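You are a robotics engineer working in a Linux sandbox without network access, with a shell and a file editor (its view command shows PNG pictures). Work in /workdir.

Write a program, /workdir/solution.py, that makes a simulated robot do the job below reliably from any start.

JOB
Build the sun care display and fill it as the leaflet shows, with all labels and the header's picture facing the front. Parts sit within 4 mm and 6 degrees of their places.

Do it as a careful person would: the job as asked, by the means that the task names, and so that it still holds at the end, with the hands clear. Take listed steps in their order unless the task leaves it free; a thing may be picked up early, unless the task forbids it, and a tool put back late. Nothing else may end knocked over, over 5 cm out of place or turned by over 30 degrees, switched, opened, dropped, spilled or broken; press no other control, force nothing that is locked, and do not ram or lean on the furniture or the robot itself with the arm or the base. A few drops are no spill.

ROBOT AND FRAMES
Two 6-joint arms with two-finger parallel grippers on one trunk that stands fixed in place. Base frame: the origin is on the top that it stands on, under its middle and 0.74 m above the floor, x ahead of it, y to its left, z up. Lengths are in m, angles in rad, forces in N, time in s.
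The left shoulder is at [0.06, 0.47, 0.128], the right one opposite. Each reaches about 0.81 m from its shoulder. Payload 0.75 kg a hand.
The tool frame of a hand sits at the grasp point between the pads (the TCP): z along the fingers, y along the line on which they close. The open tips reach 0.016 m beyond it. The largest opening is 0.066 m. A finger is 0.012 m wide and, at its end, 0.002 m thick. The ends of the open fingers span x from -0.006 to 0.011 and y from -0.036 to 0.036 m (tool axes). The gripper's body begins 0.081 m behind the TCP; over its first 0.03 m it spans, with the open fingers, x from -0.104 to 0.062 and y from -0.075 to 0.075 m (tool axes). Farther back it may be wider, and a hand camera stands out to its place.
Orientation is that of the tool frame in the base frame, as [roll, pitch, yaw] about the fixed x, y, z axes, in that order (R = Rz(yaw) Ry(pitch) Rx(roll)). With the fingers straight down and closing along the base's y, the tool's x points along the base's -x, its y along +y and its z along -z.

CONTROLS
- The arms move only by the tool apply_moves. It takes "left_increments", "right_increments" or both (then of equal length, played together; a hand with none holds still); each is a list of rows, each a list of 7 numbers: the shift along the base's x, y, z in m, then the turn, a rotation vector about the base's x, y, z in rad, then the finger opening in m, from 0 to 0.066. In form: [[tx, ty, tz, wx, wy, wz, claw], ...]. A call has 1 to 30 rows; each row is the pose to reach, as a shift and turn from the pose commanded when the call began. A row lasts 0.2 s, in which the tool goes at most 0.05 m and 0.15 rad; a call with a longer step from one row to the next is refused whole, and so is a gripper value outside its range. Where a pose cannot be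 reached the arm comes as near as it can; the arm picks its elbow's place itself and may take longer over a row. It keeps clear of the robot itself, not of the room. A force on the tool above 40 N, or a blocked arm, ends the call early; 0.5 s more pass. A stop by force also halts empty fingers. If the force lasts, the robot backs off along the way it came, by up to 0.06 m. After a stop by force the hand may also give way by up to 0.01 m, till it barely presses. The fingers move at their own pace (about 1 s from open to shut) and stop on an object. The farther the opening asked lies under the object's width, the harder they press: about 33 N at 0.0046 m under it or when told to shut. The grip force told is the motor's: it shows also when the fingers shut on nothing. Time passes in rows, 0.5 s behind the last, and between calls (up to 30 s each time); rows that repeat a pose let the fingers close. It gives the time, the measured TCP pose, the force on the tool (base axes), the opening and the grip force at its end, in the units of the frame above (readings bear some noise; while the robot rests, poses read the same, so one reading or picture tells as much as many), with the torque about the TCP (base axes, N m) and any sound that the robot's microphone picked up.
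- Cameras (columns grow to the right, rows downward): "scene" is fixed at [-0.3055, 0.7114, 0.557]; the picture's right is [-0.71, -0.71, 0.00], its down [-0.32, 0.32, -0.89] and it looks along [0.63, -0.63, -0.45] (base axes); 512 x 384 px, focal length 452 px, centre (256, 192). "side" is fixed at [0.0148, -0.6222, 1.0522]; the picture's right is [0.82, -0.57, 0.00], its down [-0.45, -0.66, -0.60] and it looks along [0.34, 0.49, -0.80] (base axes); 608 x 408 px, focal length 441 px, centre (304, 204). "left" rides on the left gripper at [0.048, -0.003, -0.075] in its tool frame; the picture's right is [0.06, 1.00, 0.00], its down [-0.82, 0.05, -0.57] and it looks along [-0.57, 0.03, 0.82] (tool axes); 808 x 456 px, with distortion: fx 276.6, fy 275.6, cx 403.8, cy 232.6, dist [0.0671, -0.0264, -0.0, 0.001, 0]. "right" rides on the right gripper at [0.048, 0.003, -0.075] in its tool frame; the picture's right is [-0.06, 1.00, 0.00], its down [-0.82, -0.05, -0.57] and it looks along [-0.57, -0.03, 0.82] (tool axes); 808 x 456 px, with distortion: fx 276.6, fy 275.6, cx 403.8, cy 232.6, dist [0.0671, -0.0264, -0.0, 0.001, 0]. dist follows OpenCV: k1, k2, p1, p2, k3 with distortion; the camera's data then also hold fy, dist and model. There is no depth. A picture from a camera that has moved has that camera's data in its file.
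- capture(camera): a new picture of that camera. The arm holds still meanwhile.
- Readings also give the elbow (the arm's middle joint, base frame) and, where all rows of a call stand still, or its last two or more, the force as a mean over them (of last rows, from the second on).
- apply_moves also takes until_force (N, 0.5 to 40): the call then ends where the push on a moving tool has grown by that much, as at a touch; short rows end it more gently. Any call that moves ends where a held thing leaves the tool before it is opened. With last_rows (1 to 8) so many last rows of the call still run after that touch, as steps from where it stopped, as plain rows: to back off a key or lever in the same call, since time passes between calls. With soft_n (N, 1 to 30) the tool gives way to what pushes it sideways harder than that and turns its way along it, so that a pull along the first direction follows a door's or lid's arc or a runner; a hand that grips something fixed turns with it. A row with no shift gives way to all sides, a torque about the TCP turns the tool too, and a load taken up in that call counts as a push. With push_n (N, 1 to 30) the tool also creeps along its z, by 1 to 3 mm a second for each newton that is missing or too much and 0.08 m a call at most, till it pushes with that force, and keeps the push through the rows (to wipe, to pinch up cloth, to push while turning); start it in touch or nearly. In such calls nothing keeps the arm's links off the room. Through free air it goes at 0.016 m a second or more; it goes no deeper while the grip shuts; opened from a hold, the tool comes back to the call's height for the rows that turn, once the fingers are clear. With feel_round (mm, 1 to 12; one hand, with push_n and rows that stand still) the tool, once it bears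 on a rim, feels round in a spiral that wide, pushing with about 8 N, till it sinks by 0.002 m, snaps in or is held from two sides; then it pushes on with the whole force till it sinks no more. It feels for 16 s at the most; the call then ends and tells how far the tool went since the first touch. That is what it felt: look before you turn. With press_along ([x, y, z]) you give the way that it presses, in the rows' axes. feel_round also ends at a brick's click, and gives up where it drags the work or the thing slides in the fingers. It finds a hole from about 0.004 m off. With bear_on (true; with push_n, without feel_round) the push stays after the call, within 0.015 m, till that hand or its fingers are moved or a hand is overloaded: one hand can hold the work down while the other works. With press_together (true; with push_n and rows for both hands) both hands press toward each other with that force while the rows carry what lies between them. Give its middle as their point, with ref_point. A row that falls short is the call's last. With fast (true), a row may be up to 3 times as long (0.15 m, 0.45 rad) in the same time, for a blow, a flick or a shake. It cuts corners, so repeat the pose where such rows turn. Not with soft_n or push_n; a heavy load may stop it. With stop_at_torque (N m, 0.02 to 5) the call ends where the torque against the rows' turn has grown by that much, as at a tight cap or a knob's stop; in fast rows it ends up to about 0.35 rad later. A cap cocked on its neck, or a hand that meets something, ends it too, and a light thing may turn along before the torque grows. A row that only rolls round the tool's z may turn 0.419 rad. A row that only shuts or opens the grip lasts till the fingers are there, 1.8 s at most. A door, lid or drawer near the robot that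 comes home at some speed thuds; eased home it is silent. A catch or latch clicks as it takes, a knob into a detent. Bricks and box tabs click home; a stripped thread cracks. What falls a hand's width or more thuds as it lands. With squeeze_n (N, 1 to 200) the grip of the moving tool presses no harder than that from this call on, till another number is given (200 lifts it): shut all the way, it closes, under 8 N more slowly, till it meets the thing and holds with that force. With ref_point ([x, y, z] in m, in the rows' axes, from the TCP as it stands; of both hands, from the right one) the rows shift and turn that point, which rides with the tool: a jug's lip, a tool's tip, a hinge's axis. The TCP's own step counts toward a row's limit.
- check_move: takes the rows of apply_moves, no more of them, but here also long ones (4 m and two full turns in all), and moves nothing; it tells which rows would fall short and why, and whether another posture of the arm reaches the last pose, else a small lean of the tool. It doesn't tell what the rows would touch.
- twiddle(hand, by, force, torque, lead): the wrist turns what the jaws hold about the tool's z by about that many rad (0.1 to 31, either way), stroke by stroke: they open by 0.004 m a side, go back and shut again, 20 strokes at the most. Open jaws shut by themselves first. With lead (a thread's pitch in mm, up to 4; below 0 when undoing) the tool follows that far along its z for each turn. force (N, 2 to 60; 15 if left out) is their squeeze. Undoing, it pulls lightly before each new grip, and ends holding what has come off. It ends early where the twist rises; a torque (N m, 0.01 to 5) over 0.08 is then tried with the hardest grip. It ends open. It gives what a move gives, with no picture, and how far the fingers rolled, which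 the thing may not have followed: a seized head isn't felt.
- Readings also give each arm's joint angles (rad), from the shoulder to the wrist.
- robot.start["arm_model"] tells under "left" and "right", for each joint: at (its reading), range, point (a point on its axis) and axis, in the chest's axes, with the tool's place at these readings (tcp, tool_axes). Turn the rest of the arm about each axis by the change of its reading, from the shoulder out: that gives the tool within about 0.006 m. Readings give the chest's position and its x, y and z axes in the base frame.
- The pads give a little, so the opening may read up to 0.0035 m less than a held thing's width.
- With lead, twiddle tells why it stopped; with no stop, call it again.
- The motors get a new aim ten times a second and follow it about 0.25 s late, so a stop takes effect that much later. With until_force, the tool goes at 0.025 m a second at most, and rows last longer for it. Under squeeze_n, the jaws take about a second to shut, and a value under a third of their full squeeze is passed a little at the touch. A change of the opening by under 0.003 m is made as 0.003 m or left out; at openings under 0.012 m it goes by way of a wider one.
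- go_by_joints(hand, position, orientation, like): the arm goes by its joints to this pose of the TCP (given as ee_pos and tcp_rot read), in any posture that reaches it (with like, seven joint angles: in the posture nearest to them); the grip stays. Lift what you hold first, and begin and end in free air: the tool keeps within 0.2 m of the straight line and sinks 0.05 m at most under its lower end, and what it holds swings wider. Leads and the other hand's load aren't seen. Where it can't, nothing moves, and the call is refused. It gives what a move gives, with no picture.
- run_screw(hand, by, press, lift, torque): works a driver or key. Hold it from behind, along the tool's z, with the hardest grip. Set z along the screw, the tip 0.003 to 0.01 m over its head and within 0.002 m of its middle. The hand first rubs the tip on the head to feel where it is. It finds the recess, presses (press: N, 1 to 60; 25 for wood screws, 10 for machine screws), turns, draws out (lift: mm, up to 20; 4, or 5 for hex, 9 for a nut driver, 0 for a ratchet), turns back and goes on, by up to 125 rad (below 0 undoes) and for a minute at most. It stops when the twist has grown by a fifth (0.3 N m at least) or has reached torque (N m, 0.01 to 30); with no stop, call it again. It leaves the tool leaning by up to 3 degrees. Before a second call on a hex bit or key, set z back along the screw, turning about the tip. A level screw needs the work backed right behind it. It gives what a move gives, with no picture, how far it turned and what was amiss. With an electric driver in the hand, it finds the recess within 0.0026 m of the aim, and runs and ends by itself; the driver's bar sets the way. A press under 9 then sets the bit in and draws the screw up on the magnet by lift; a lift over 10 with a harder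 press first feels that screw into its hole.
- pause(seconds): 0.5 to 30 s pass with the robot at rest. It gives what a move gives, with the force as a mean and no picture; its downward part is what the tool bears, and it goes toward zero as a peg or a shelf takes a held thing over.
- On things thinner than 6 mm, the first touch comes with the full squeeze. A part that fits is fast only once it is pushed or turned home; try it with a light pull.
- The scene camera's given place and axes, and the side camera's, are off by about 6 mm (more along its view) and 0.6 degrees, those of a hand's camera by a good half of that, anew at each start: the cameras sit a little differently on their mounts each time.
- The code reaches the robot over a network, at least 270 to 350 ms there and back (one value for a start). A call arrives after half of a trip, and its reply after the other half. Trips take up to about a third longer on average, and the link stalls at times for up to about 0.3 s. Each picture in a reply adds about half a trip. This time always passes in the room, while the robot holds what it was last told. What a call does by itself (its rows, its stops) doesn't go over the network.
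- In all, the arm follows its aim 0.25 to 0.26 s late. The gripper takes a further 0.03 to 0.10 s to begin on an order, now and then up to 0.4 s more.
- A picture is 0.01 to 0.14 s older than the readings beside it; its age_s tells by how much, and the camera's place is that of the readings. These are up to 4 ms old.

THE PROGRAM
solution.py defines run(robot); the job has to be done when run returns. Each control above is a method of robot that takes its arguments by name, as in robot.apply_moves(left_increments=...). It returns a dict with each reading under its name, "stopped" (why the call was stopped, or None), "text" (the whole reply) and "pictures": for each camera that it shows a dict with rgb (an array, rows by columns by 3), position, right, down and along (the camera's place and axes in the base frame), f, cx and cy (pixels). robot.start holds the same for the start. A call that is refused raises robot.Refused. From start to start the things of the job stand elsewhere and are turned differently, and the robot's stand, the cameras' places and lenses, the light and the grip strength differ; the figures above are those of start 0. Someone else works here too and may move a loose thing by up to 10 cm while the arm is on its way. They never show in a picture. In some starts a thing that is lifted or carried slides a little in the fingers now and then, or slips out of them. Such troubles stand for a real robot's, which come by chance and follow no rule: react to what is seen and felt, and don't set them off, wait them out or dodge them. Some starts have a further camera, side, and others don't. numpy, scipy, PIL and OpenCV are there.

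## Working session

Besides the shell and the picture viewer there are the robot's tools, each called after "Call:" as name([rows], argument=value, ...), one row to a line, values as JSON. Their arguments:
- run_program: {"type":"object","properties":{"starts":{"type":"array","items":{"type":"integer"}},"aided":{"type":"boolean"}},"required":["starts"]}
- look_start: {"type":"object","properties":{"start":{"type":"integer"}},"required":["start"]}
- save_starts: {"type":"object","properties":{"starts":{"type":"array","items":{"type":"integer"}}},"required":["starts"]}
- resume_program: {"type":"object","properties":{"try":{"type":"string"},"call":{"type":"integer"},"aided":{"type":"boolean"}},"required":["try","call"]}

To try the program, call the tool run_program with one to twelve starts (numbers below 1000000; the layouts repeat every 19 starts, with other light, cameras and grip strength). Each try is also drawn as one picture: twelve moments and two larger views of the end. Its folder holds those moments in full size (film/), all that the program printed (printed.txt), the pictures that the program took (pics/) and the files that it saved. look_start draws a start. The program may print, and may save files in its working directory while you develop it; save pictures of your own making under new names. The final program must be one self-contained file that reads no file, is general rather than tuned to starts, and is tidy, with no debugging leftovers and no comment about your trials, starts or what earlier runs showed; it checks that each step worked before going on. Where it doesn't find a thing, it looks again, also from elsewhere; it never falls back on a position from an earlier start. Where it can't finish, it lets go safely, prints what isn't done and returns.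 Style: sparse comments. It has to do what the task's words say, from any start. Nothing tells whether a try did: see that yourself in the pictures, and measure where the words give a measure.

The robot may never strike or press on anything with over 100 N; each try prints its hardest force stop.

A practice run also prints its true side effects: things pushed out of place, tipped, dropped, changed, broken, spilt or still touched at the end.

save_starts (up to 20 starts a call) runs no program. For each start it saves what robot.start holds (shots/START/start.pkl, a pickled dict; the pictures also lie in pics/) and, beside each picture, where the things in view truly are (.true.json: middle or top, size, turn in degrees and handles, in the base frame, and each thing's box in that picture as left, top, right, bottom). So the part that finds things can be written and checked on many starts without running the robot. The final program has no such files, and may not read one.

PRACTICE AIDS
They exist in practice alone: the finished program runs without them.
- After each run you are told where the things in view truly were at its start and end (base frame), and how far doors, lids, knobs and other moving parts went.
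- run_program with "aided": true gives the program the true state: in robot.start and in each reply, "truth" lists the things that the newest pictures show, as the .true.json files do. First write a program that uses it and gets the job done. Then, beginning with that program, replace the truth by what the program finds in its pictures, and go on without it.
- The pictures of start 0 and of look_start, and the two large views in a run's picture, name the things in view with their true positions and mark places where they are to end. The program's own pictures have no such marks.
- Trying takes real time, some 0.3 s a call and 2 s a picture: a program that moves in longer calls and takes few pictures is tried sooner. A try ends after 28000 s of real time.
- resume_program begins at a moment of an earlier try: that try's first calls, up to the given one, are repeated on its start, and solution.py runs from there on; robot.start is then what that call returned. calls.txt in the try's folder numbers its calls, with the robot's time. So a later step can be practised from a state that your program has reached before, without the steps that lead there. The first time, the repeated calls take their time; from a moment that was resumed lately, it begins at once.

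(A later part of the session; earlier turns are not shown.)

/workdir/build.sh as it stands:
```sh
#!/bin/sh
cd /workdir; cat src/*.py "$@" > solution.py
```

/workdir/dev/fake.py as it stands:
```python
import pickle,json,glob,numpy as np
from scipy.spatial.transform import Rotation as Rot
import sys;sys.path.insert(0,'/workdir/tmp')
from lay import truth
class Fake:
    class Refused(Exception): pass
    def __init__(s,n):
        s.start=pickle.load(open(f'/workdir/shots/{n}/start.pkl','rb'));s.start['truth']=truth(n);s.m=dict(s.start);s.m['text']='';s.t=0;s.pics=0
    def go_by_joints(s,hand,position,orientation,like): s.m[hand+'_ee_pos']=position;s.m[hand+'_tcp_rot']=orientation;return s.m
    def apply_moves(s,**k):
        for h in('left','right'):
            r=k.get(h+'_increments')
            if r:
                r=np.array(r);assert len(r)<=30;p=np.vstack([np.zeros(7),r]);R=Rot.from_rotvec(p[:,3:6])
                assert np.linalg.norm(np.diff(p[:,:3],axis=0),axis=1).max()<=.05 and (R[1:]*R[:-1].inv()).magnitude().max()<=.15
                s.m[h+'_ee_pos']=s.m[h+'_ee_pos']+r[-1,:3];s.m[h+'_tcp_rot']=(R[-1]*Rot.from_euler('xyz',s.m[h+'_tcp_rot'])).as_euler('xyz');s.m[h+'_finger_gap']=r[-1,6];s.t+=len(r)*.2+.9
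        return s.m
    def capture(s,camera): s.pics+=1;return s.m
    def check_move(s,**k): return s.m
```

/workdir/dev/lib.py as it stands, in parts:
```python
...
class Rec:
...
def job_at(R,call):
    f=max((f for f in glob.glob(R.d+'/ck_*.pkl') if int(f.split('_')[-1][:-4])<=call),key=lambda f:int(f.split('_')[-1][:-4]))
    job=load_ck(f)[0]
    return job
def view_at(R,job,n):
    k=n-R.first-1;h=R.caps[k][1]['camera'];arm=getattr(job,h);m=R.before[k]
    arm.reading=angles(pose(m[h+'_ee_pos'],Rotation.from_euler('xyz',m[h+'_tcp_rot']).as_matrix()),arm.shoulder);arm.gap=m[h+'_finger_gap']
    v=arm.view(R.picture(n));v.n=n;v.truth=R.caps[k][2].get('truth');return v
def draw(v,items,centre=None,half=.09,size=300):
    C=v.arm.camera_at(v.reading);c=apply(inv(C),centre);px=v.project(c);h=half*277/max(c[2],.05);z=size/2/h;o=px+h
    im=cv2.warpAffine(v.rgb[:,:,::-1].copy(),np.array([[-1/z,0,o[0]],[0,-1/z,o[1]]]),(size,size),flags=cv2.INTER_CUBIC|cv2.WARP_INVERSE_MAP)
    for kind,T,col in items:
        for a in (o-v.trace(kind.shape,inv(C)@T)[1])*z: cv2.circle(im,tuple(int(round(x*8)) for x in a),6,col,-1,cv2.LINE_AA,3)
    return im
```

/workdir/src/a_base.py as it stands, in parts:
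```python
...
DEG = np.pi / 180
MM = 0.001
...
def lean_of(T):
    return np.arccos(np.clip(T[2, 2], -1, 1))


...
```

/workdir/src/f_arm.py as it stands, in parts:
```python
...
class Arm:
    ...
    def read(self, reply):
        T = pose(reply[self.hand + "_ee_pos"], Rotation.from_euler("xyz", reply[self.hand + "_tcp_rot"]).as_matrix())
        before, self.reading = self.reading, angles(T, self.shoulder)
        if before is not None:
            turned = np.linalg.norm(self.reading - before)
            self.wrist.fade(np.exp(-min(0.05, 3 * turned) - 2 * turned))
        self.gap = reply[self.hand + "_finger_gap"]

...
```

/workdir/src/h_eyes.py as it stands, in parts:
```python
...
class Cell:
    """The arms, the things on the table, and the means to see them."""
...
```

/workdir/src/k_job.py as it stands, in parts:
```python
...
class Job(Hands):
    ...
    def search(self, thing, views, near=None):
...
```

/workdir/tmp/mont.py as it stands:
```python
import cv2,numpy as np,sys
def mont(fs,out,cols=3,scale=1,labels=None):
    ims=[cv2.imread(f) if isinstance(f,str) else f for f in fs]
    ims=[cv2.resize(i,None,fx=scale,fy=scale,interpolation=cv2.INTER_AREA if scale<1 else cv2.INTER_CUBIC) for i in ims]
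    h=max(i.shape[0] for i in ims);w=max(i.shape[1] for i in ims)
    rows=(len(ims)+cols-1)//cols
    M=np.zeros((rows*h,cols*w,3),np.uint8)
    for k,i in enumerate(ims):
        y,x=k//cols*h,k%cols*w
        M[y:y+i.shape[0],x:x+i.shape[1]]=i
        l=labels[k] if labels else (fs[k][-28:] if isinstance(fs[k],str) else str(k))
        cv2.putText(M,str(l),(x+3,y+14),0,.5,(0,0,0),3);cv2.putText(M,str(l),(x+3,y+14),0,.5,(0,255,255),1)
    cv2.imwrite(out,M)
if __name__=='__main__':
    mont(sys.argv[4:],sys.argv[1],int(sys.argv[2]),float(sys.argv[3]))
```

```bash
cd /workdir && echo '{}' > tmp/cfg.json && cat dev/dry.py | head -70; for s in 14 18 16 7 9; do echo "== $s"; grep -v "stops so far" runs/021_start$s/log.txt | grep -E "INDUCED|RELOCATE|search support" | head -12 | cut -c1-140; done
```

```text
"""kinematic dry run with perfect perception"""
import sys,glob,time,traceback
for f in sorted(glob.glob('/workdir/src/*.py')): exec(compile(open(f).read(),f,'exec'))
sys.path.insert(0,'/workdir/dev')
from fake import Fake,truth
np.set_printoptions(precision=2,suppress=True,linewidth=200)
NAME={'plinth':'display plinth','part holder':'slotted part','board holder':'slotted board','shelf':'display shelf','carton':'cooling','lip balm':'lip'}
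class F(Fake):
    def apply_moves(s,**k):
        m=super().apply_moves(**k);m['stopped']=None
        for h in SIDE:
            if h+'_increments' in k and k[h+'_increments'][-1][6]==0: m[h+'_finger_gap']=s.width
        return m
Arm.command=lambda s,q,way:q-s.error
class Dry(Job):
    def __init__(s,r):
        super().__init__(r);s.r=r;s.tr=list(r.start['truth']);s.log=[]
        for a in s.arms: a.look=lambda a=a:(setattr(r,'pics',r.pics+1),a.view(r.start['pictures'][a.hand]))[1]
    def calibrate(s,a): s.belief.assume(a.camera,a.wrist,s.belief.relate(a.camera,a.wrist)[0],spread(.3,.2))
    def search(s,thing,views,near=None):
        k=thing.kind;c=s.plinth.T[:3,3]
        if k is LEAFLET: T=pose([c[0]+.22,c[1]-.35,0],rz(-np.pi/2))
        elif k is BALL: T=pose([c[0]+.295,c[1]+.46,0],rz(-np.pi/2))
        else:
            t=[t for t in s.tr if t['name'].startswith(NAME.get(k.name,k.name.split()[0]))][0];s.tr.remove(t);T=pose([*t['centre'][:2],0],rz(t['yaw']*DEG))
        thing.put(None,T,ON_TABLE);thing.known=True
        for t in s.things:
            if t.home and t.home.parent is thing: t.put(thing,t.home.local@pose(R=rx(2.2*DEG*(k is STAND))),IN_SLOT);t.known=True;t.depth=t.home.depth
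        return True
    def fit(s,view,kind,X,doubt,bl,*a):
        i,px,n,sg=view.trace(kind.shape,X,bl)
        if len(i)<30: return None
        J=np.c_[view.slopes(kind.shape.points[i],X,n),((px-view.centre)*n).sum(1),n]
        return Fit(X,J.T@J*min(1,40/len(i))*3,np.zeros(9),np.ones(len(i),bool),0)
    def read_label(s,view,thing,X,bl): s.belief.assume(view.arm.camera,thing,X,spread(50,[50,50,1]))
    def read_patch(s,view,thing,X,bl): thing.faced=True
    def plan(s,seat,aside=False,takes=None):
        o=super().plan(seat,aside,takes);pr,arm,g,p,l=o;k=seat.thing.kind;s.r.width=g['width'];G=g['pose'];x=apply(G,PAD)[0]*1e3
        s.log.append(f"{k.name[:3]}:{arm.hand[0].upper()}{'*' if p is not seat else ''}{'!' if aside else ''}"+(f"w{g['width']*1e3:.0f}" if k in(SUPPORT,CARTON,*TUBES) and g['width']>.03 else '')+(f"x{x:.0f}" if abs(x)>1 else '')+(f"l{np.degrees(np.arccos(-G[2,2])):.0f}({pr:.1f})" if pr>3.5+3*(p is not seat) else ''));return o
_i=Trouble.__init__
def _t(s,*a): print('  !!',*a,'/'.join(f.name for f in traceback.extract_stack()[2:-1]));_i(s,*a)
Trouble.__init__=_t
if __name__=='__main__':
  for n in map(int,sys.argv[1:]):
    r=F(n);j=Dry(r);t=time.time()
    try: j.work()
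    except Exception: traceback.print_exc()
    print(n,f'{r.t:.0f}s p{r.pics} cpu{time.time()-t:.0f}',' '.join(j.log),flush=True)
== 14
  49  147.8   INDUCED DROP [435 132 333]
  56  165.6   RELOCATE support
  62  182.5    search support True [443 198 35] err[156.1 -101.2 -9.3] 11.7d lean 3.2/0
  64  204.1   RELOCATE support
  71  225.6    search support True [519 284 36] err[231.8 -15.3 -7.9] -8.6d lean 20.1/0
  73  246.6   RELOCATE support
  79  267.6    search support True [584 273 35] err[297.1 -26.1 -9.2] -10.6d lean 14.7/0
  83  291.6   RELOCATE support
  90  312.6    search support True [644 409 37] err[356.7 109.7 -7.5] 77.6d lean 24.0/0
== 18
  93  255.6   INDUCED DROP [332 217 212]
 100  269.8   RELOCATE support
 108  297.9    search support True [351 272 59] err[152.3 14.5 55.8] 63.7d lean 22.4/90
 110  317.7   RELOCATE support
 117  338.6    search support True [348 308 53] err[149.0 49.6 50.4] 66.0d lean 15.8/90
 121  363.0   RELOCATE support
 127  381.9    search support True [343 357 37] err[143.5 99.0 33.7] 65.4d lean 6.2/90
 138  418.7   RELOCATE support
 145  440.9    search support True [340 232 37] err[141.0 -26.4 34.5] 69.3d lean 29.0/90
 149  463.3   RELOCATE support
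 156  486.6    search support True [299 348 26] err[100.1 90.3 23.0] 65.4d lean 90.2/90
 158  506.7   RELOCATE support
== 16
  84  242.6   INDUCED DROP [305 189 220]
  91  258.4   RELOCATE support
  98  279.9    search support True [306 262 62] err[-136.3 -321.1 34.0] 29.5d lean 28.3/90
 102  304.7   RELOCATE support
 109  325.6    search support True [274 172 61] err[-88.7 359.6 13.2] -81.0d lean 6.7/0
 111  345.8   RELOCATE support
 119  375.3    search support False [309 246 54] 
 121  395.2    search support True [307 269 54] err[-135.5 -314.2 25.6] 28.4d lean 23.1/90
 123  416.0   RELOCATE support
 130  436.7    search support True [300 290 37] err[-141.9 -293.0 8.9] 28.9d lean 19.4/90
 134  468.5   RELOCATE support
 143  498.0    search support True [324 238 57] err[-118.2 -344.7 29.4] 26.7d lean 34.3/90
== 7
  50  148.7   INDUCED DROP [449 243 232]
  57  164.6   RELOCATE support
  64  184.5    search support True [493 284 12] err[1.8 -0.9 -1.8] 45.1d lean 104.5/106
== 9
  49  148.8   INDUCED DROP [441 52 281]
  56  166.2   RELOCATE support
  62  180.8    search support True [493 78 17] err[-0.3 -1.8 0.8] 63.2d lean 103.9/106
```

```bash
cd /workdir && cat > tmp/fall2.py <<'E'
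exec(open('/workdir/dev/lib.py').read())
import re
for run,idx,name in [a.split(':') for a in sys.argv[1:]]:
    idx=int(idx);R=Rec(run);L=open(R.d+'/log.txt').read().split('\n')
    k=[i for i,l in enumerate(L) if 'RELOCATE '+name in l][0];call=int(L[k].split()[0])
    end=[int(l.split()[0]) for l in L[k:] if 'search '+name in l][0]
    ns=[i+1+R.first for i,c in enumerate([j for j,r in enumerate(R.rec) if r[0]=='capture']) if call<=c<end]
    drop=[l for l in L[:k] if 'INDUCED' in l][-1];near=np.array(list(map(float,re.search(r'\[(.*)\]',drop).group(1).split())))*[MM,MM,0]
    job=job_at(R,call);t=job.seats[idx].thing
    views=[view_at(R,job,n) for n in ns];t.known=False
    tr=[x for v in views for x in v.truth or [] if name.split()[0] in x['name']]
    print(run,ns,near,{(tuple(x['centre']),x['yaw'],x['tilt']) for x in tr})
    t0=time.time();ok=Cell.search(job,t,views,near);print('  ->',ok,t.middle,lean_of(t.T)/DEG,f'{time.time()-t0:.0f}s')
E
(python3 tmp/fall2.py 021_start14:0:support 021_start18:1:support 021_start16:1:support > tmp/o1.txt 2>&1 &) ; python3 tmp/fall2.py 021_start7:0:support 021_start9:0:support 021_start11:1:support; sleep 5; cat tmp/o1.txt
```

```text
021_start7 [22, 23, 24] [0.45 0.24 0.  ] {((0.491, 0.285, 0.014), 26.0, 106), ((0.381, 0.347, 0.044), -64.0, 0)}
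  -> True [0.49 0.28 0.01] 105.54155071867191 12s
021_start9 [22, 23, 24] [0.44 0.05 0.  ] {((0.29, 0.264, 0.044), -75.0, 0), ((0.493, 0.08, 0.016), -159.0, 106)}
  -> True [0.49 0.08 0.02] 106.76834207980862 13s
021_start11 [37, 38, 39] [0.23 0.27 0.  ] {((0.223, 0.275, 0.025), 116.0, 90), ((0.313, -0.138, 0.048), 90.0, 0)}
  -> True [0.22 0.28 0.02] 89.58883698525523 12s
021_start14 [22, 23, 24] [0.43 0.13 0.  ] {((0.287, 0.299, 0.044), -81.0, 0), ((0.274, 0.116, 0.014), -74.0, 90)}
  -> False [0.41 0.15 0.02] 90.0 11s
021_start18 [41, 42, 43] [0.33 0.22 0.  ] {((0.363, -0.138, 0.048), -90.0, 0), ((0.199, 0.258, 0.003), -69.0, 90)}
  -> False [0.44 0.22 0.02] 86.11320157862755 13s
021_start16 [37, 38, 39] [0.3  0.19 0.  ] {((0.442, 0.583, 0.028), -20.0, 90), ((0.363, -0.188, 0.048), 90.0, 0)}
  -> True [0.25 0.51 0.02] 109.38809034124039 12s
```

```bash
cd /workdir && cat > tmp/fall3.py <<'E'
exec(open('/workdir/dev/lib.py').read())
ims=[];lab=[]
for run,call,ns,c in (('021_start14',56,(22,23,24),(0.274, 0.116, 0.014)),('021_start18',100,(41,42,43),(0.199, 0.258, 0.003)),('021_start16',91,(37,38,39),(0.25,0.51,0.02))):
    R=Rec(run);job=job_at(R,call)
    for n in ns:
        v=view_at(R,job,n);ims.append(draw(v,[],np.array(c),.1,330));lab.append(f'{run[4:]} {n}')
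mont(ims,'/workdir/tmp/a.png',3,1,lab)
E
python3 tmp/fall3.py; (python3 dev/dry.py 0 3 > tmp/o1.txt 2>&1 &); (python3 dev/dry.py 7 12 > tmp/o2.txt 2>&1 &)
```

```text
(no output)
```

View /workdir/tmp/a.png

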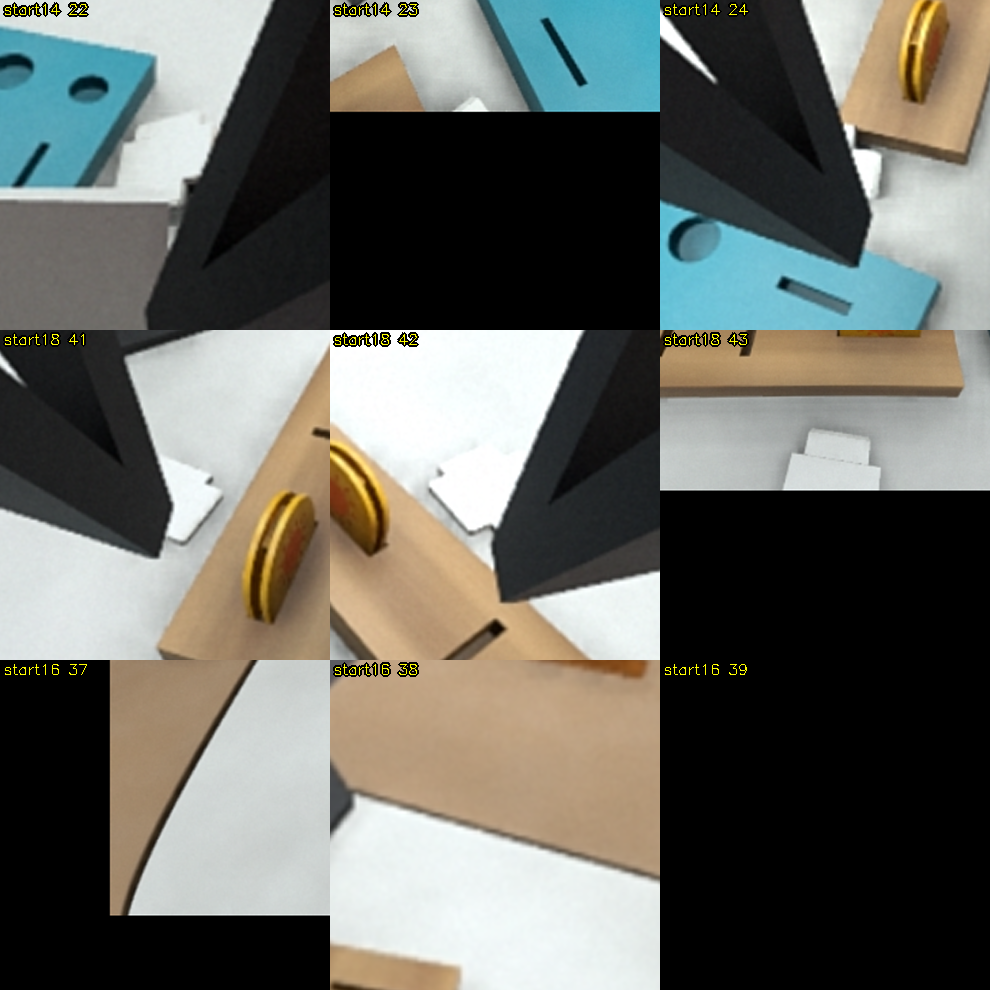

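```bash
cd /workdir && sleep 150; cat tmp/o1.txt tmp/o2.txt; ./build.sh dev/tail.py; cp -r src tmp/src_022
```

```text
0 822s p201 cpu92 sup:Lw56 sup:L she:Rx-30 hea:Ll42(7.9) top:L gre:R car:R* car:Lw60 whi:R yel:R ora:Ll50(3.8) blu:R lip:L lip:R
7 797s p200 cpu90 sup:Lw56 sup:L she:R hea:L top:L gre:R car:Rw60 whi:R yel:Rl0(4.1) ora:R*w48 ora:R blu:R lip:Rl12(4.3) lip:R
```

Call:
run_program(starts=[19,20,21,22,23,24,25,26,28,29,30,31], aided=true)

```text
start 19: the program ran to its end; ended at 1263 s after 512 calls; force stops 0; side effects: none; picture: runs/022_start19/film.png
truly, at the start (base frame, m): shelf support middle [0.328, 0.494, 0.044], turned -122.0 degrees; shelf support middle [0.296, 0.444, 0.044], turned -122.0 degrees; display shelf middle [0.083, -0.23, 0.007], turned -124.0 degrees; header board middle [0.591, 0.223, 0.108], turned -106.0 degrees; sun topper middle [0.245, 0.364, 0.04], turned -122.0 degrees; yellow tester tube middle [0.423, -0.422, 0.056], turned 146.0 degrees; orange tester tube middle [0.624, 0.022, 0.056], turned -39.0 degrees; blue tester tube middle [0.456, -0.125, 0.056], turned -18.0 degrees; green tester bottle middle [0.445, -0.222, 0.044], turned 175.0 degrees; white tester bottle middle [0.529, -0.053, 0.044], turned -69.0 degrees; cooling mask carton middle [0.433, -0.298, 0.041], turned 39.0 degrees; lip balm stick middle [0.518, -0.301, 0.035], turned 109.0 degrees; lip balm stick middle [0.382, -0.122, 0.035], turned -55.0 degrees; display plinth middle [0.335, 0.08, 0.013], turned -90.0 degrees; slotted part holder middle [0.28, 0.418, 0.011], turned -122.0 degrees; slotted board holder middle [0.595, 0.222, 0.011], turned -106.0 degrees
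truly, at the end (base frame, m): shelf support middle [0.363, -0.038, 0.048], turned -90.0 degrees; shelf support middle [0.363, 0.198, 0.048], turned -90.0 degrees; display shelf middle [0.363, 0.079, 0.073], turned 90.0 degrees; header board middle [0.405, 0.079, 0.109], turned -90.0 degrees; sun topper middle [0.405, 0.08, 0.211], turned -90.0 degrees; yellow tester tube middle [0.291, 0.142, 0.07], turned -91.0 degrees; orange tester tube middle [0.291, 0.079, 0.07], turned -91.0 degrees; blue tester tube middle [0.291, 0.019, 0.07], turned -90.0 degrees; green tester bottle middle [0.364, 0.151, 0.115], turned -91.0 degrees; white tester bottle middle [0.364, 0.008, 0.115], turned -90.0 degrees; cooling mask carton middle [0.363, 0.079, 0.112], turned -89.0 degrees; lip balm stick middle [0.291, -0.041, 0.049], turned 150.0 degrees; lip balm stick middle [0.292, 0.202, 0.049], turned -108.0 degrees; slotted part holder middle [0.28, 0.418, 0.011], turned -122.0 degrees
TROUBLE:0 ENTER:14 RELOCATE:0 left the:0 INDUCED:0 DRAG:0 calls 512 pics 221 t 1263 cpu 186 done 13

start 20: the program ran to its end; ended at 1316 s after 537 calls; force stops 0; side effects: none; picture: runs/022_start20/film.png
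truly, at the start (base frame, m): shelf support middle [0.363, 0.461, 0.044], turned -87.0 degrees; shelf support middle [0.366, 0.401, 0.044], turned -87.0 degrees; display shelf middle [0.15, -0.124, 0.007], turned -96.0 degrees; header board middle [0.59, 0.229, 0.108], turned -72.0 degrees; sun topper middle [0.372, 0.307, 0.04], turned -87.0 degrees; yellow tester tube middle [0.464, -0.306, 0.056], turned -136.0 degrees; orange tester tube middle [0.506, -0.156, 0.056], turned 95.0 degrees; blue tester tube middle [0.306, -0.206, 0.056], turned 37.0 degrees; green tester bottle middle [0.48, -0.004, 0.044], turned -136.0 degrees; white tester bottle middle [0.456, -0.376, 0.044], turned -79.0 degrees; cooling mask carton middle [0.438, -0.181, 0.041], turned -108.0 degrees; lip balm stick middle [0.271, -0.354, 0.035], turned 145.0 degrees; lip balm stick middle [0.473, -0.079, 0.035], turned -104.0 degrees; display plinth middle [0.335, 0.08, 0.013], turned -90.0 degrees; slotted part holder middle [0.368, 0.371, 0.011], turned -87.0 degrees; slotted board holder middle [0.594, 0.23, 0.011], turned -72.0 degrees
truly, at the end (base frame, m): shelf support middle [0.363, -0.038, 0.048], turned 90.0 degrees; shelf support middle [0.363, 0.198, 0.048], turned 90.0 degrees; display shelf middle [0.362, 0.08, 0.073], turned -90.0 degrees; header board middle [0.405, 0.079, 0.109], turned -90.0 degrees; sun topper middle [0.405, 0.079, 0.211], turned -91.0 degrees; yellow tester tube middle [0.291, 0.143, 0.07], turned -90.0 degrees; orange tester tube middle [0.292, 0.081, 0.07], turned -90.0 degrees; blue tester tube middle [0.29, 0.018, 0.07], turned -90.0 degrees; green tester bottle middle [0.362, 0.151, 0.115], turned -89.0 degrees; white tester bottle middle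 [0.363, 0.009, 0.115], turned -90.0 degrees; cooling mask carton middle [0.362, 0.079, 0.112], turned -90.0 degrees; lip balm stick middle [0.29, -0.042, 0.049], turned 21.0 degrees; lip balm stick middle [0.291, 0.201, 0.049], turned 130.0 degrees; slotted part holder middle [0.368, 0.371, 0.011], turned -87.0 degrees
TROUBLE:1 ENTER:13 RELOCATE:0 left the:0 INDUCED:0 DRAG:0 calls 537 pics 223 t 1316 cpu 194 done 13

start 21: the program ran to its end; ended at 1338 s after 549 calls; force stops 0; side effects: none; picture: runs/022_start21/film.png
truly, at the start (base frame, m): shelf support middle [0.314, 0.482, 0.044], turned -97.0 degrees; shelf support middle [0.307, 0.422, 0.044], turned -97.0 degrees; display shelf middle [0.212, -0.305, 0.007], turned -76.0 degrees; header board middle [0.628, 0.139, 0.108], turned -83.0 degrees; sun topper middle [0.295, 0.328, 0.04], turned -97.0 degrees; yellow tester tube middle [0.397, -0.453, 0.056], turned -174.0 degrees; orange tester tube middle [0.421, -0.365, 0.056], turned 130.0 degrees; blue tester tube middle [0.159, -0.058, 0.056], turned -45.0 degrees; green tester bottle middle [0.416, -0.259, 0.044], turned -121.0 degrees; white tester bottle middle [0.505, 0.003, 0.044], turned 179.0 degrees; cooling mask carton middle [0.57, -0.043, 0.041], turned -121.0 degrees; lip balm stick middle [0.483, -0.149, 0.035], turned 172.0 degrees; lip balm stick middle [0.32, -0.249, 0.035], turned -132.0 degrees; display plinth middle [0.335, 0.03, 0.013], turned -90.0 degrees; slotted part holder middle [0.303, 0.392, 0.011], turned -97.0 degrees; slotted board holder middle [0.632, 0.139, 0.011], turned -83.0 degrees
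truly, at the end (base frame, m): shelf support middle [0.363, -0.088, 0.048], turned -90.0 degrees; shelf support middle [0.363, 0.148, 0.048], turned -90.0 degrees; display shelf middle [0.363, 0.029, 0.073], turned 90.0 degrees; header board middle [0.405, 0.03, 0.109], turned -90.0 degrees; sun topper middle [0.405, 0.03, 0.211], turned 90.0 degrees; yellow tester tube middle [0.291, 0.093, 0.07], turned -90.0 degrees; orange tester tube middle [0.292, 0.03, 0.07], turned -90.0 degrees; blue tester tube middle [0.291, -0.031, 0.07], turned -90.0 degrees; green tester bottle middle [0.363, 0.101, 0.115], turned -92.0 degrees; white tester bottle middle [0.364, -0.043, 0.115], turned -90.0 degrees; cooling mask carton middle [0.363, 0.03, 0.112], turned -89.0 degrees; lip balm stick middle [0.292, 0.152, 0.049], turned 44.0 degrees; lip balm stick middle [0.291, -0.091, 0.049], turned -106.0 degrees; slotted part holder middle [0.3, 0.393, 0.011], turned -97.0 degrees
TROUBLE:0 ENTER:15 RELOCATE:0 left the:0 INDUCED:0 DRAG:0 calls 549 pics 230 t 1338 cpu 201 done 13

start 22: the program ran to its end; ended at 1275 s after 504 calls; force stops 0; side effects: none; picture: runs/022_start22/film.png
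truly, at the start (base frame, m): shelf support middle [0.286, 0.37, 0.044], turned -76.0 degrees; shelf support middle [0.3, 0.312, 0.044], turned -76.0 degrees; display shelf middle [0.299, -0.581, 0.007], turned -175.0 degrees; header board middle [0.493, 0.043, 0.108], turned -109.0 degrees; sun topper middle [0.323, 0.22, 0.04], turned -76.0 degrees; yellow tester tube middle [0.334, -0.325, 0.056], turned -88.0 degrees; orange tester tube middle [0.175, -0.343, 0.056], turned -54.0 degrees; blue tester tube middle [0.43, -0.21, 0.056], turned -158.0 degrees; green tester bottle middle [0.403, -0.282, 0.044], turned -2.0 degrees; white tester bottle middle [0.466, -0.138, 0.044], turned 40.0 degrees; cooling mask carton middle [0.432, -0.409, 0.041], turned -82.0 degrees; lip balm stick middle [0.296, -0.467, 0.035], turned -85.0 degrees; lip balm stick middle [0.107, -0.125, 0.035], turned -143.0 degrees; display plinth middle [0.285, -0.07, 0.013], turned -90.0 degrees; slotted board holder middle [0.497, 0.041, 0.011], turned -109.0 degrees; slotted part holder middle [0.307, 0.283, 0.011], turned -76.0 degrees
truly, at the end (base frame, m): shelf support middle [0.313, -0.188, 0.048], turned -90.0 degrees; shelf support middle [0.313, 0.048, 0.048], turned -90.0 degrees; display shelf middle [0.313, -0.069, 0.073], turned -90.0 degrees; header board middle [0.355, -0.069, 0.109], turned -90.0 degrees; sun topper middle [0.355, -0.07, 0.211], turned -90.0 degrees; yellow tester tube middle [0.241, -0.007, 0.07], turned -90.0 degrees; orange tester tube middle [0.241, -0.069, 0.07], turned -90.0 degrees; blue tester tube middle [0.241, -0.131, 0.07], turned -90.0 degrees; green tester bottle middle [0.312, 0.004, 0.115], turned -91.0 degrees; white tester bottle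 middle [0.313, -0.141, 0.115], turned -90.0 degrees; cooling mask carton middle [0.313, -0.068, 0.112], turned -90.0 degrees; lip balm stick middle [0.241, -0.191, 0.049], turned -179.0 degrees; lip balm stick middle [0.242, 0.052, 0.049], turned -98.0 degrees; leaflet middle [0.609, -0.418, 0.133], turned -91.0 degrees; slotted part holder middle [0.307, 0.284, 0.011], turned -77.0 degrees; sun stick carton middle [0.19, 0.8, 0.009], turned 7.0 degrees
TROUBLE:0 ENTER:14 RELOCATE:1 left the:0 INDUCED:0 DRAG:0 calls 504 pics 220 t 1275 cpu 191 done 13

start 23: the program ran to its end; ended at 1455 s after 567 calls; force stops 0; side effects: none; picture: runs/022_start23/film.png
truly, at the start (base frame, m): shelf support middle [0.213, 0.512, 0.044], turned -75.0 degrees; shelf support middle [0.229, 0.454, 0.044], turned -75.0 degrees; display shelf middle [0.282, -0.343, 0.007], turned -91.0 degrees; header board middle [0.615, 0.17, 0.108], turned -71.0 degrees; sun topper middle [0.253, 0.362, 0.04], turned -75.0 degrees; yellow tester tube middle [0.175, -0.31, 0.056], turned -151.0 degrees; orange tester tube middle [0.4, -0.137, 0.056], turned 50.0 degrees; blue tester tube middle [0.208, -0.123, 0.056], turned -52.0 degrees; green tester bottle middle [0.503, -0.242, 0.044], turned 134.0 degrees; white tester bottle middle [0.427, -0.382, 0.044], turned 96.0 degrees; cooling mask carton middle [0.434, -0.314, 0.041], turned 164.0 degrees; lip balm stick middle [0.486, -0.385, 0.035], turned 139.0 degrees; lip balm stick middle [0.437, -0.22, 0.035], turned 163.0 degrees; display plinth middle [0.335, 0.08, 0.013], turned -90.0 degrees; slotted part holder middle [0.237, 0.425, 0.011], turned -75.0 degrees; slotted board holder middle [0.618,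 0.172, 0.011], turned -71.0 degrees
truly, at the end (base frame, m): shelf support middle [0.363, -0.038, 0.048], turned 90.0 degrees; shelf support middle [0.363, 0.198, 0.048], turned -90.0 degrees; display shelf middle [0.363, 0.081, 0.073], turned -90.0 degrees; header board middle [0.405, 0.081, 0.109], turned -90.0 degrees; sun topper middle [0.405, 0.08, 0.211], turned 90.0 degrees; yellow tester tube middle [0.291, 0.141, 0.07], turned -91.0 degrees; orange tester tube middle [0.29, 0.08, 0.07], turned -89.0 degrees; blue tester tube middle [0.29, 0.019, 0.07], turned -90.0 degrees; green tester bottle middle [0.362, 0.152, 0.115], turned -91.0 degrees; white tester bottle middle [0.363, 0.008, 0.115], turned -90.0 degrees; cooling mask carton middle [0.363, 0.08, 0.112], turned -90.0 degrees; lip balm stick middle [0.291, 0.201, 0.049], turned 18.0 degrees; lip balm stick middle [0.291, -0.041, 0.049], turned -166.0 degrees; slotted part holder middle [0.237, 0.421, 0.011], turned -76.0 degrees
TROUBLE:0 ENTER:14 RELOCATE:0 left the:0 INDUCED:0 DRAG:0 calls 567 pics 236 t 1455 cpu 211 done 13

start 24: the program ran to its end; ended at 1634 s after 637 calls; force stops 0; side effects: none; picture: runs/022_start24/film.png
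truly, at the start (base frame, m): shelf support middle [0.36, 0.402, 0.044], turned -80.0 degrees; shelf support middle [0.37, 0.343, 0.044], turned -80.0 degrees; display shelf middle [0.078, -0.229, 0.007], turned -114.0 degrees; header board middle [0.518, 0.176, 0.108], turned -91.0 degrees; sun topper middle [0.387, 0.249, 0.04], turned -80.0 degrees; yellow tester tube middle [0.269, -0.458, 0.056], turned -124.0 degrees; orange tester tube middle [0.442, -0.266, 0.056], turned 136.0 degrees; blue tester tube middle [0.433, -0.4, 0.056], turned 96.0 degrees; green tester bottle middle [0.325, -0.244, 0.044], turned 65.0 degrees; white tester bottle middle [0.486, -0.029, 0.044], turned 146.0 degrees; cooling mask carton middle [0.326, -0.335, 0.041], turned -74.0 degrees; lip balm stick middle [0.412, -0.131, 0.035], turned 77.0 degrees; lip balm stick middle [0.404, -0.195, 0.035], turned 55.0 degrees; display plinth middle [0.285, -0.02, 0.013], turned -90.0 degrees; slotted part holder middle [0.376, 0.313, 0.011], turned -80.0 degrees; slotted board holder middle [0.522, 0.176, 0.011], turned -91.0 degrees
truly, at the end (base frame, m): shelf support middle [0.313, -0.138, 0.048], turned -90.0 degrees; shelf support middle [0.313, 0.098, 0.048], turned 90.0 degrees; display shelf middle [0.312, -0.02, 0.073], turned 90.0 degrees; header board middle [0.355, -0.02, 0.109], turned -90.0 degrees; sun topper middle [0.355, -0.02, 0.211], turned 89.0 degrees; yellow tester tube middle [0.241, 0.041, 0.07], turned -90.0 degrees; orange tester tube middle [0.241, -0.019, 0.07], turned -90.0 degrees; blue tester tube middle [0.241, -0.081, 0.07], turned -90.0 degrees; green tester bottle middle [0.312, 0.052, 0.115], turned -91.0 degrees; white tester bottle middle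 [0.312, -0.091, 0.115], turned -89.0 degrees; cooling mask carton middle [0.312, -0.019, 0.112], turned -90.0 degrees; lip balm stick middle [0.241, 0.101, 0.049], turned -32.0 degrees; lip balm stick middle [0.241, -0.141, 0.049], turned 54.0 degrees; pink rugby ball middle [0.58, 0.44, 0.056], turned 93.0 degrees; slotted part holder middle [0.375, 0.313, 0.011], turned -80.0 degrees
TROUBLE:0 ENTER:17 RELOCATE:0 left the:0 INDUCED:0 DRAG:0 calls 637 pics 273 t 1634 cpu 248 done 13

start 25: the program ran to its end; ended at 1227 s after 492 calls; force stops 0; side effects: none; picture: runs/022_start25/film.png
truly, at the start (base frame, m): shelf support middle [0.267, 0.347, 0.044], turned -54.0 degrees; shelf support middle [0.302, 0.298, 0.044], turned -54.0 degrees; display shelf middle [0.507, -0.389, 0.007], turned 90.0 degrees; header board middle [0.506, 0.123, 0.108], turned -96.0 degrees; sun topper middle [0.357, 0.221, 0.04], turned -54.0 degrees; yellow tester tube middle [0.356, -0.337, 0.056], turned 175.0 degrees; orange tester tube middle [0.176, -0.281, 0.056], turned 138.0 degrees; blue tester tube middle [0.28, -0.377, 0.056], turned -122.0 degrees; green tester bottle middle [0.46, -0.6, 0.044], turned -43.0 degrees; white tester bottle middle [0.425, -0.376, 0.044], turned -7.0 degrees; cooling mask carton middle [0.302, -0.447, 0.041], turned -180.0 degrees; lip balm stick middle [0.289, -0.308, 0.035], turned 32.0 degrees; lip balm stick middle [0.615, -0.065, 0.035], turned -68.0 degrees; display plinth middle [0.335, -0.07, 0.013], turned -90.0 degrees; slotted board holder middle [0.51, 0.123, 0.011], turned -96.0 degrees; slotted part holder middle [0.319, 0.273, 0.011], turned -54.0 degrees
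truly, at the end (base frame, m): shelf support middle [0.363, -0.188, 0.048], turned 90.0 degrees; shelf support middle [0.363, 0.048, 0.048], turned -90.0 degrees; display shelf middle [0.364, -0.069, 0.073], turned 90.0 degrees; header board middle [0.405, -0.07, 0.109], turned -90.0 degrees; sun topper middle [0.405, -0.071, 0.211], turned -90.0 degrees; yellow tester tube middle [0.291, -0.007, 0.07], turned -90.0 degrees; orange tester tube middle [0.291, -0.069, 0.07], turned -90.0 degrees; blue tester tube middle [0.291, -0.131, 0.07], turned -90.0 degrees; green tester bottle middle [0.363, 0.004, 0.115], turned -91.0 degrees; white tester bottle middle [0.364, -0.14, 0.115], turned -90.0 degrees; cooling mask carton middle [0.364, -0.068, 0.112], turned -90.0 degrees; lip balm stick middle [0.291, -0.191, 0.049], turned 55.0 degrees; lip balm stick middle [0.291, 0.051, 0.049], turned -109.0 degrees; sun stick carton middle [0.24, 0.8, 0.009], turned 7.0 degrees
TROUBLE:0 ENTER:15 RELOCATE:0 left the:0 INDUCED:0 DRAG:0 calls 492 pics 220 t 1227 cpu 189 done 13

start 26: the program ran to its end; ended at 1403 s after 579 calls; force stops 0; side effects: none; picture: runs/022_start26/film.png
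truly, at the start (base frame, m): shelf support middle [0.355, 0.4, 0.044], turned -64.0 degrees; shelf support middle [0.381, 0.346, 0.044], turned -64.0 degrees; display shelf middle [0.277, -0.374, 0.007], turned -84.0 degrees; header board middle [0.553, 0.144, 0.108], turned -93.0 degrees; sun topper middle [0.423, 0.26, 0.04], turned -64.0 degrees; yellow tester tube middle [0.472, -0.133, 0.056], turned -155.0 degrees; orange tester tube middle [0.583, -0.098, 0.056], turned 151.0 degrees; blue tester tube middle [0.094, -0.26, 0.056], turned -90.0 degrees; green tester bottle middle [0.42, -0.536, 0.044], turned -140.0 degrees; white tester bottle middle [0.439, -0.304, 0.044], turned 3.0 degrees; cooling mask carton middle [0.489, -0.195, 0.041], turned 171.0 degrees; lip balm stick middle [0.479, -0.408, 0.035], turned -50.0 degrees; lip balm stick middle [0.515, -0.25, 0.035], turned -39.0 degrees; display plinth middle [0.335, -0.02, 0.013], turned -90.0 degrees; slotted part holder middle [0.394, 0.319, 0.011], turned -64.0 degrees; slotted board holder middle [0.557, 0.143, 0.011], turned -93.0 degrees
truly, at the end (base frame, m): shelf support middle [0.363, -0.138, 0.048], turned -90.0 degrees; shelf support middle [0.363, 0.098, 0.048], turned 90.0 degrees; display shelf middle [0.363, -0.02, 0.073], turned 90.0 degrees; header board middle [0.405, -0.02, 0.109], turned -90.0 degrees; sun topper middle [0.405, -0.02, 0.211], turned -89.0 degrees; yellow tester tube middle [0.291, 0.043, 0.07], turned -88.0 degrees; orange tester tube middle [0.292, -0.02, 0.07], turned -90.0 degrees; blue tester tube middle [0.291, -0.081, 0.07], turned -90.0 degrees; green tester bottle middle [0.362, 0.053, 0.115], turned -91.0 degrees; white tester bottle middle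 [0.363, -0.093, 0.115], turned -91.0 degrees; cooling mask carton middle [0.362, -0.02, 0.112], turned -90.0 degrees; lip balm stick middle [0.291, 0.102, 0.049], turned 2.0 degrees; lip balm stick middle [0.292, -0.142, 0.049], turned -10.0 degrees; slotted part holder middle [0.395, 0.319, 0.011], turned -64.0 degrees
TROUBLE:0 ENTER:18 RELOCATE:0 left the:0 INDUCED:0 DRAG:0 calls 579 pics 251 t 1402 cpu 210 done 13

start 28: the program ran to its end; ended at 1303 s after 547 calls; force stops 0; side effects: none; picture: runs/022_start28/film.png
truly, at the start (base frame, m): shelf support middle [0.275, 0.321, 0.044], turned -75.0 degrees; shelf support middle [0.29, 0.263, 0.044], turned -75.0 degrees; display shelf middle [0.278, -0.441, 0.007], turned -92.0 degrees; header board middle [0.539, 0.135, 0.108], turned -69.0 degrees; sun topper middle [0.315, 0.171, 0.04], turned -75.0 degrees; yellow tester tube middle [0.157, -0.281, 0.056], turned -129.0 degrees; orange tester tube middle [0.376, -0.306, 0.056], turned -1.0 degrees; blue tester tube middle [0.415, -0.473, 0.056], turned 168.0 degrees; green tester bottle middle [0.563, -0.125, 0.044], turned -145.0 degrees; white tester bottle middle [0.492, -0.103, 0.044], turned 33.0 degrees; cooling mask carton middle [0.143, -0.067, 0.041], turned 157.0 degrees; lip balm stick middle [0.516, -0.398, 0.035], turned -168.0 degrees; lip balm stick middle [0.384, -0.416, 0.035], turned -12.0 degrees; display plinth middle [0.335, -0.07, 0.013], turned -90.0 degrees; slotted part holder middle [0.298, 0.234, 0.011], turned -75.0 degrees; slotted board holder middle [0.543, 0.136, 0.011], turned -69.0 degrees
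truly, at the end (base frame, m): shelf support middle [0.363, -0.188, 0.048], turned -90.0 degrees; shelf support middle [0.363, 0.048, 0.048], turned 90.0 degrees; display shelf middle [0.363, -0.069, 0.073], turned 90.0 degrees; header board middle [0.405, -0.07, 0.109], turned -90.0 degrees; sun topper middle [0.406, -0.07, 0.211], turned -90.0 degrees; yellow tester tube middle [0.291, -0.008, 0.07], turned -90.0 degrees; orange tester tube middle [0.291, -0.069, 0.07], turned -90.0 degrees; blue tester tube middle [0.29, -0.132, 0.07], turned -90.0 degrees; green tester bottle middle [0.364, 0.002, 0.115], turned -91.0 degrees; white tester bottle middle [0.364, -0.142, 0.115], turned -90.0 degrees; cooling mask carton middle [0.364, -0.069, 0.112], turned -90.0 degrees; lip balm stick middle [0.291, 0.051, 0.049], turned -72.0 degrees; lip balm stick middle [0.291, -0.191, 0.049], turned 39.0 degrees; sun stick carton middle [0.24, 0.8, 0.009], turned 7.0 degrees
TROUBLE:0 ENTER:16 RELOCATE:0 left the:0 INDUCED:0 DRAG:0 calls 547 pics 240 t 1302 cpu 201 done 13

start 29: the program ran to its end; ended at 1402 s after 558 calls; force stops 0; side effects: none; picture: runs/022_start29/film.png
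truly, at the start (base frame, m): shelf support middle [0.376, 0.398, 0.044], turned -118.0 degrees; shelf support middle [0.347, 0.345, 0.044], turned -118.0 degrees; display shelf middle [0.269, -0.386, 0.007], turned -91.0 degrees; header board middle [0.58, 0.116, 0.108], turned -57.0 degrees; sun topper middle [0.302, 0.262, 0.04], turned -118.0 degrees; yellow tester tube middle [0.34, -0.394, 0.056], turned -113.0 degrees; orange tester tube middle [0.473, -0.166, 0.056], turned 117.0 degrees; blue tester tube middle [0.468, -0.5, 0.056], turned 56.0 degrees; green tester bottle middle [0.094, -0.105, 0.044], turned 142.0 degrees; white tester bottle middle [0.484, -0.417, 0.044], turned 42.0 degrees; cooling mask carton middle [0.488, -0.271, 0.041], turned -147.0 degrees; lip balm stick middle [0.184, -0.285, 0.035], turned -157.0 degrees; lip balm stick middle [0.39, -0.27, 0.035], turned 6.0 degrees; display plinth middle [0.335, -0.02, 0.013], turned -90.0 degrees; slotted part holder middle [0.333, 0.319, 0.011], turned -118.0 degrees; slotted board holder middle [0.583, 0.118, 0.011], turned -57.0 degrees
truly, at the end (base frame, m): shelf support middle [0.363, -0.138, 0.048], turned -90.0 degrees; shelf support middle [0.363, 0.098, 0.048], turned -90.0 degrees; display shelf middle [0.363, -0.02, 0.073], turned 90.0 degrees; header board middle [0.402, -0.02, 0.108], turned -90.0 degrees; sun topper middle [0.398, -0.021, 0.211], turned 90.0 degrees; yellow tester tube middle [0.291, 0.042, 0.07], turned -90.0 degrees; orange tester tube middle [0.291, -0.019, 0.07], turned -89.0 degrees; blue tester tube middle [0.291, -0.081, 0.07], turned -90.0 degrees; green tester bottle middle [0.363, 0.052, 0.115], turned -90.0 degrees; white tester bottle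 middle [0.363, -0.091, 0.115], turned -91.0 degrees; cooling mask carton middle [0.363, -0.019, 0.112], turned -90.0 degrees; lip balm stick middle [0.291, -0.141, 0.049], turned 52.0 degrees; lip balm stick middle [0.29, 0.102, 0.049], turned 79.0 degrees; slotted part holder middle [0.333, 0.319, 0.011], turned -118.0 degrees
TROUBLE:0 ENTER:20 RELOCATE:0 left the:0 INDUCED:0 DRAG:0 calls 558 pics 248 t 1402 cpu 209 done 13

start 30: the program ran to its end; ended at 1571 s after 626 calls; force stops 0; side effects: none; picture: runs/022_start30/film.png
truly, at the start (base frame, m): shelf support middle [0.208, 0.363, 0.044], turned -86.0 degrees; shelf support middle [0.212, 0.304, 0.044], turned -86.0 degrees; display shelf middle [0.212, -0.339, 0.007], turned -92.0 degrees; header board middle [0.54, 0.065, 0.108], turned -121.0 degrees; sun topper middle [0.218, 0.209, 0.04], turned -86.0 degrees; yellow tester tube middle [0.032, -0.091, 0.056], turned -81.0 degrees; orange tester tube middle [0.351, -0.239, 0.056], turned 159.0 degrees; blue tester tube middle [0.373, -0.452, 0.056], turned -102.0 degrees; green tester bottle middle [0.03, -0.24, 0.044], turned 28.0 degrees; white tester bottle middle [0.426, -0.165, 0.044], turned -115.0 degrees; cooling mask carton middle [0.274, -0.522, 0.041], turned -145.0 degrees; lip balm stick middle [0.37, -0.543, 0.035], turned -10.0 degrees; lip balm stick middle [0.407, -0.305, 0.035], turned -124.0 degrees; display plinth middle [0.285, -0.02, 0.013], turned -90.0 degrees; slotted board holder middle [0.543, 0.063, 0.011], turned -121.0 degrees; slotted part holder middle [0.214, 0.274, 0.011], turned -86.0 degrees
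truly, at the end (base frame, m): shelf support middle [0.313, -0.138, 0.048], turned 90.0 degrees; shelf support middle [0.313, 0.098, 0.048], turned -90.0 degrees; display shelf middle [0.314, -0.019, 0.073], turned 90.0 degrees; header board middle [0.357, -0.02, 0.109], turned -90.0 degrees; sun topper middle [0.359, -0.02, 0.211], turned 90.0 degrees; yellow tester tube middle [0.241, 0.042, 0.07], turned -90.0 degrees; orange tester tube middle [0.241, -0.02, 0.07], turned -91.0 degrees; blue tester tube middle [0.241, -0.081, 0.07], turned -90.0 degrees; green tester bottle middle [0.313, 0.054, 0.115], turned -91.0 degrees; white tester bottle middle [0.315, -0.091, 0.115], turned -90.0 degrees; cooling mask carton middle [0.313, -0.019, 0.112], turned -90.0 degrees; lip balm stick middle [0.241, -0.141, 0.049], turned 53.0 degrees; lip balm stick middle [0.241, 0.102, 0.049], turned -38.0 degrees; pink rugby ball middle [0.58, 0.44, 0.056], turned 93.0 degrees
TROUBLE:2 ENTER:14 RELOCATE:2 left the:2 INDUCED:0 DRAG:0 calls 626 pics 260 t 1571 cpu 250 done 13

start 31: the program ran to its end; ended at 1216 s after 492 calls; force stops 0; side effects: none; picture: runs/022_start31/film.png
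truly, at the start (base frame, m): shelf support middle [0.369, 0.318, 0.044], turned -115.0 degrees; shelf support middle [0.343, 0.264, 0.044], turned -115.0 degrees; display shelf middle [0.265, -0.405, 0.007], turned 89.0 degrees; header board middle [0.619, 0.044, 0.108], turned -73.0 degrees; sun topper middle [0.303, 0.178, 0.04], turned -115.0 degrees; yellow tester tube middle [0.525, -0.453, 0.056], turned 82.0 degrees; orange tester tube middle [0.527, -0.182, 0.056], turned -138.0 degrees; blue tester tube middle [0.426, -0.532, 0.056], turned 79.0 degrees; green tester bottle middle [0.426, -0.444, 0.044], turned -127.0 degrees; white tester bottle middle [0.149, -0.336, 0.044], turned -140.0 degrees; cooling mask carton middle [0.352, -0.394, 0.041], turned -159.0 degrees; lip balm stick middle [0.072, -0.334, 0.035], turned 55.0 degrees; lip balm stick middle [0.425, -0.283, 0.035], turned -5.0 degrees; display plinth middle [0.335, -0.07, 0.013], turned -90.0 degrees; slotted part holder middle [0.331, 0.237, 0.011], turned -115.0 degrees; slotted board holder middle [0.623, 0.045, 0.011], turned -73.0 degrees
truly, at the end (base frame, m): shelf support middle [0.363, -0.188, 0.048], turned -90.0 degrees; shelf support middle [0.363, 0.048, 0.048], turned -90.0 degrees; display shelf middle [0.363, -0.07, 0.073], turned -90.0 degrees; header board middle [0.405, -0.071, 0.109], turned -90.0 degrees; sun topper middle [0.406, -0.071, 0.211], turned -90.0 degrees; yellow tester tube middle [0.291, -0.009, 0.07], turned -90.0 degrees; orange tester tube middle [0.291, -0.069, 0.07], turned -90.0 degrees; blue tester tube middle [0.291, -0.131, 0.07], turned -90.0 degrees; green tester bottle middle [0.362, 0.003, 0.115], turned -90.0 degrees; white tester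 bottle middle [0.364, -0.142, 0.115], turned -91.0 degrees; cooling mask carton middle [0.363, -0.069, 0.112], turned -90.0 degrees; lip balm stick middle [0.29, -0.192, 0.049], turned -151.0 degrees; lip balm stick middle [0.291, 0.053, 0.049], turned 77.0 degrees; sun stick carton middle [0.24, 0.8, 0.009], turned 7.0 degrees
TROUBLE:0 ENTER:16 RELOCATE:0 left the:0 INDUCED:0 DRAG:0 calls 492 pics 218 t 1216 cpu 180 done 13
```

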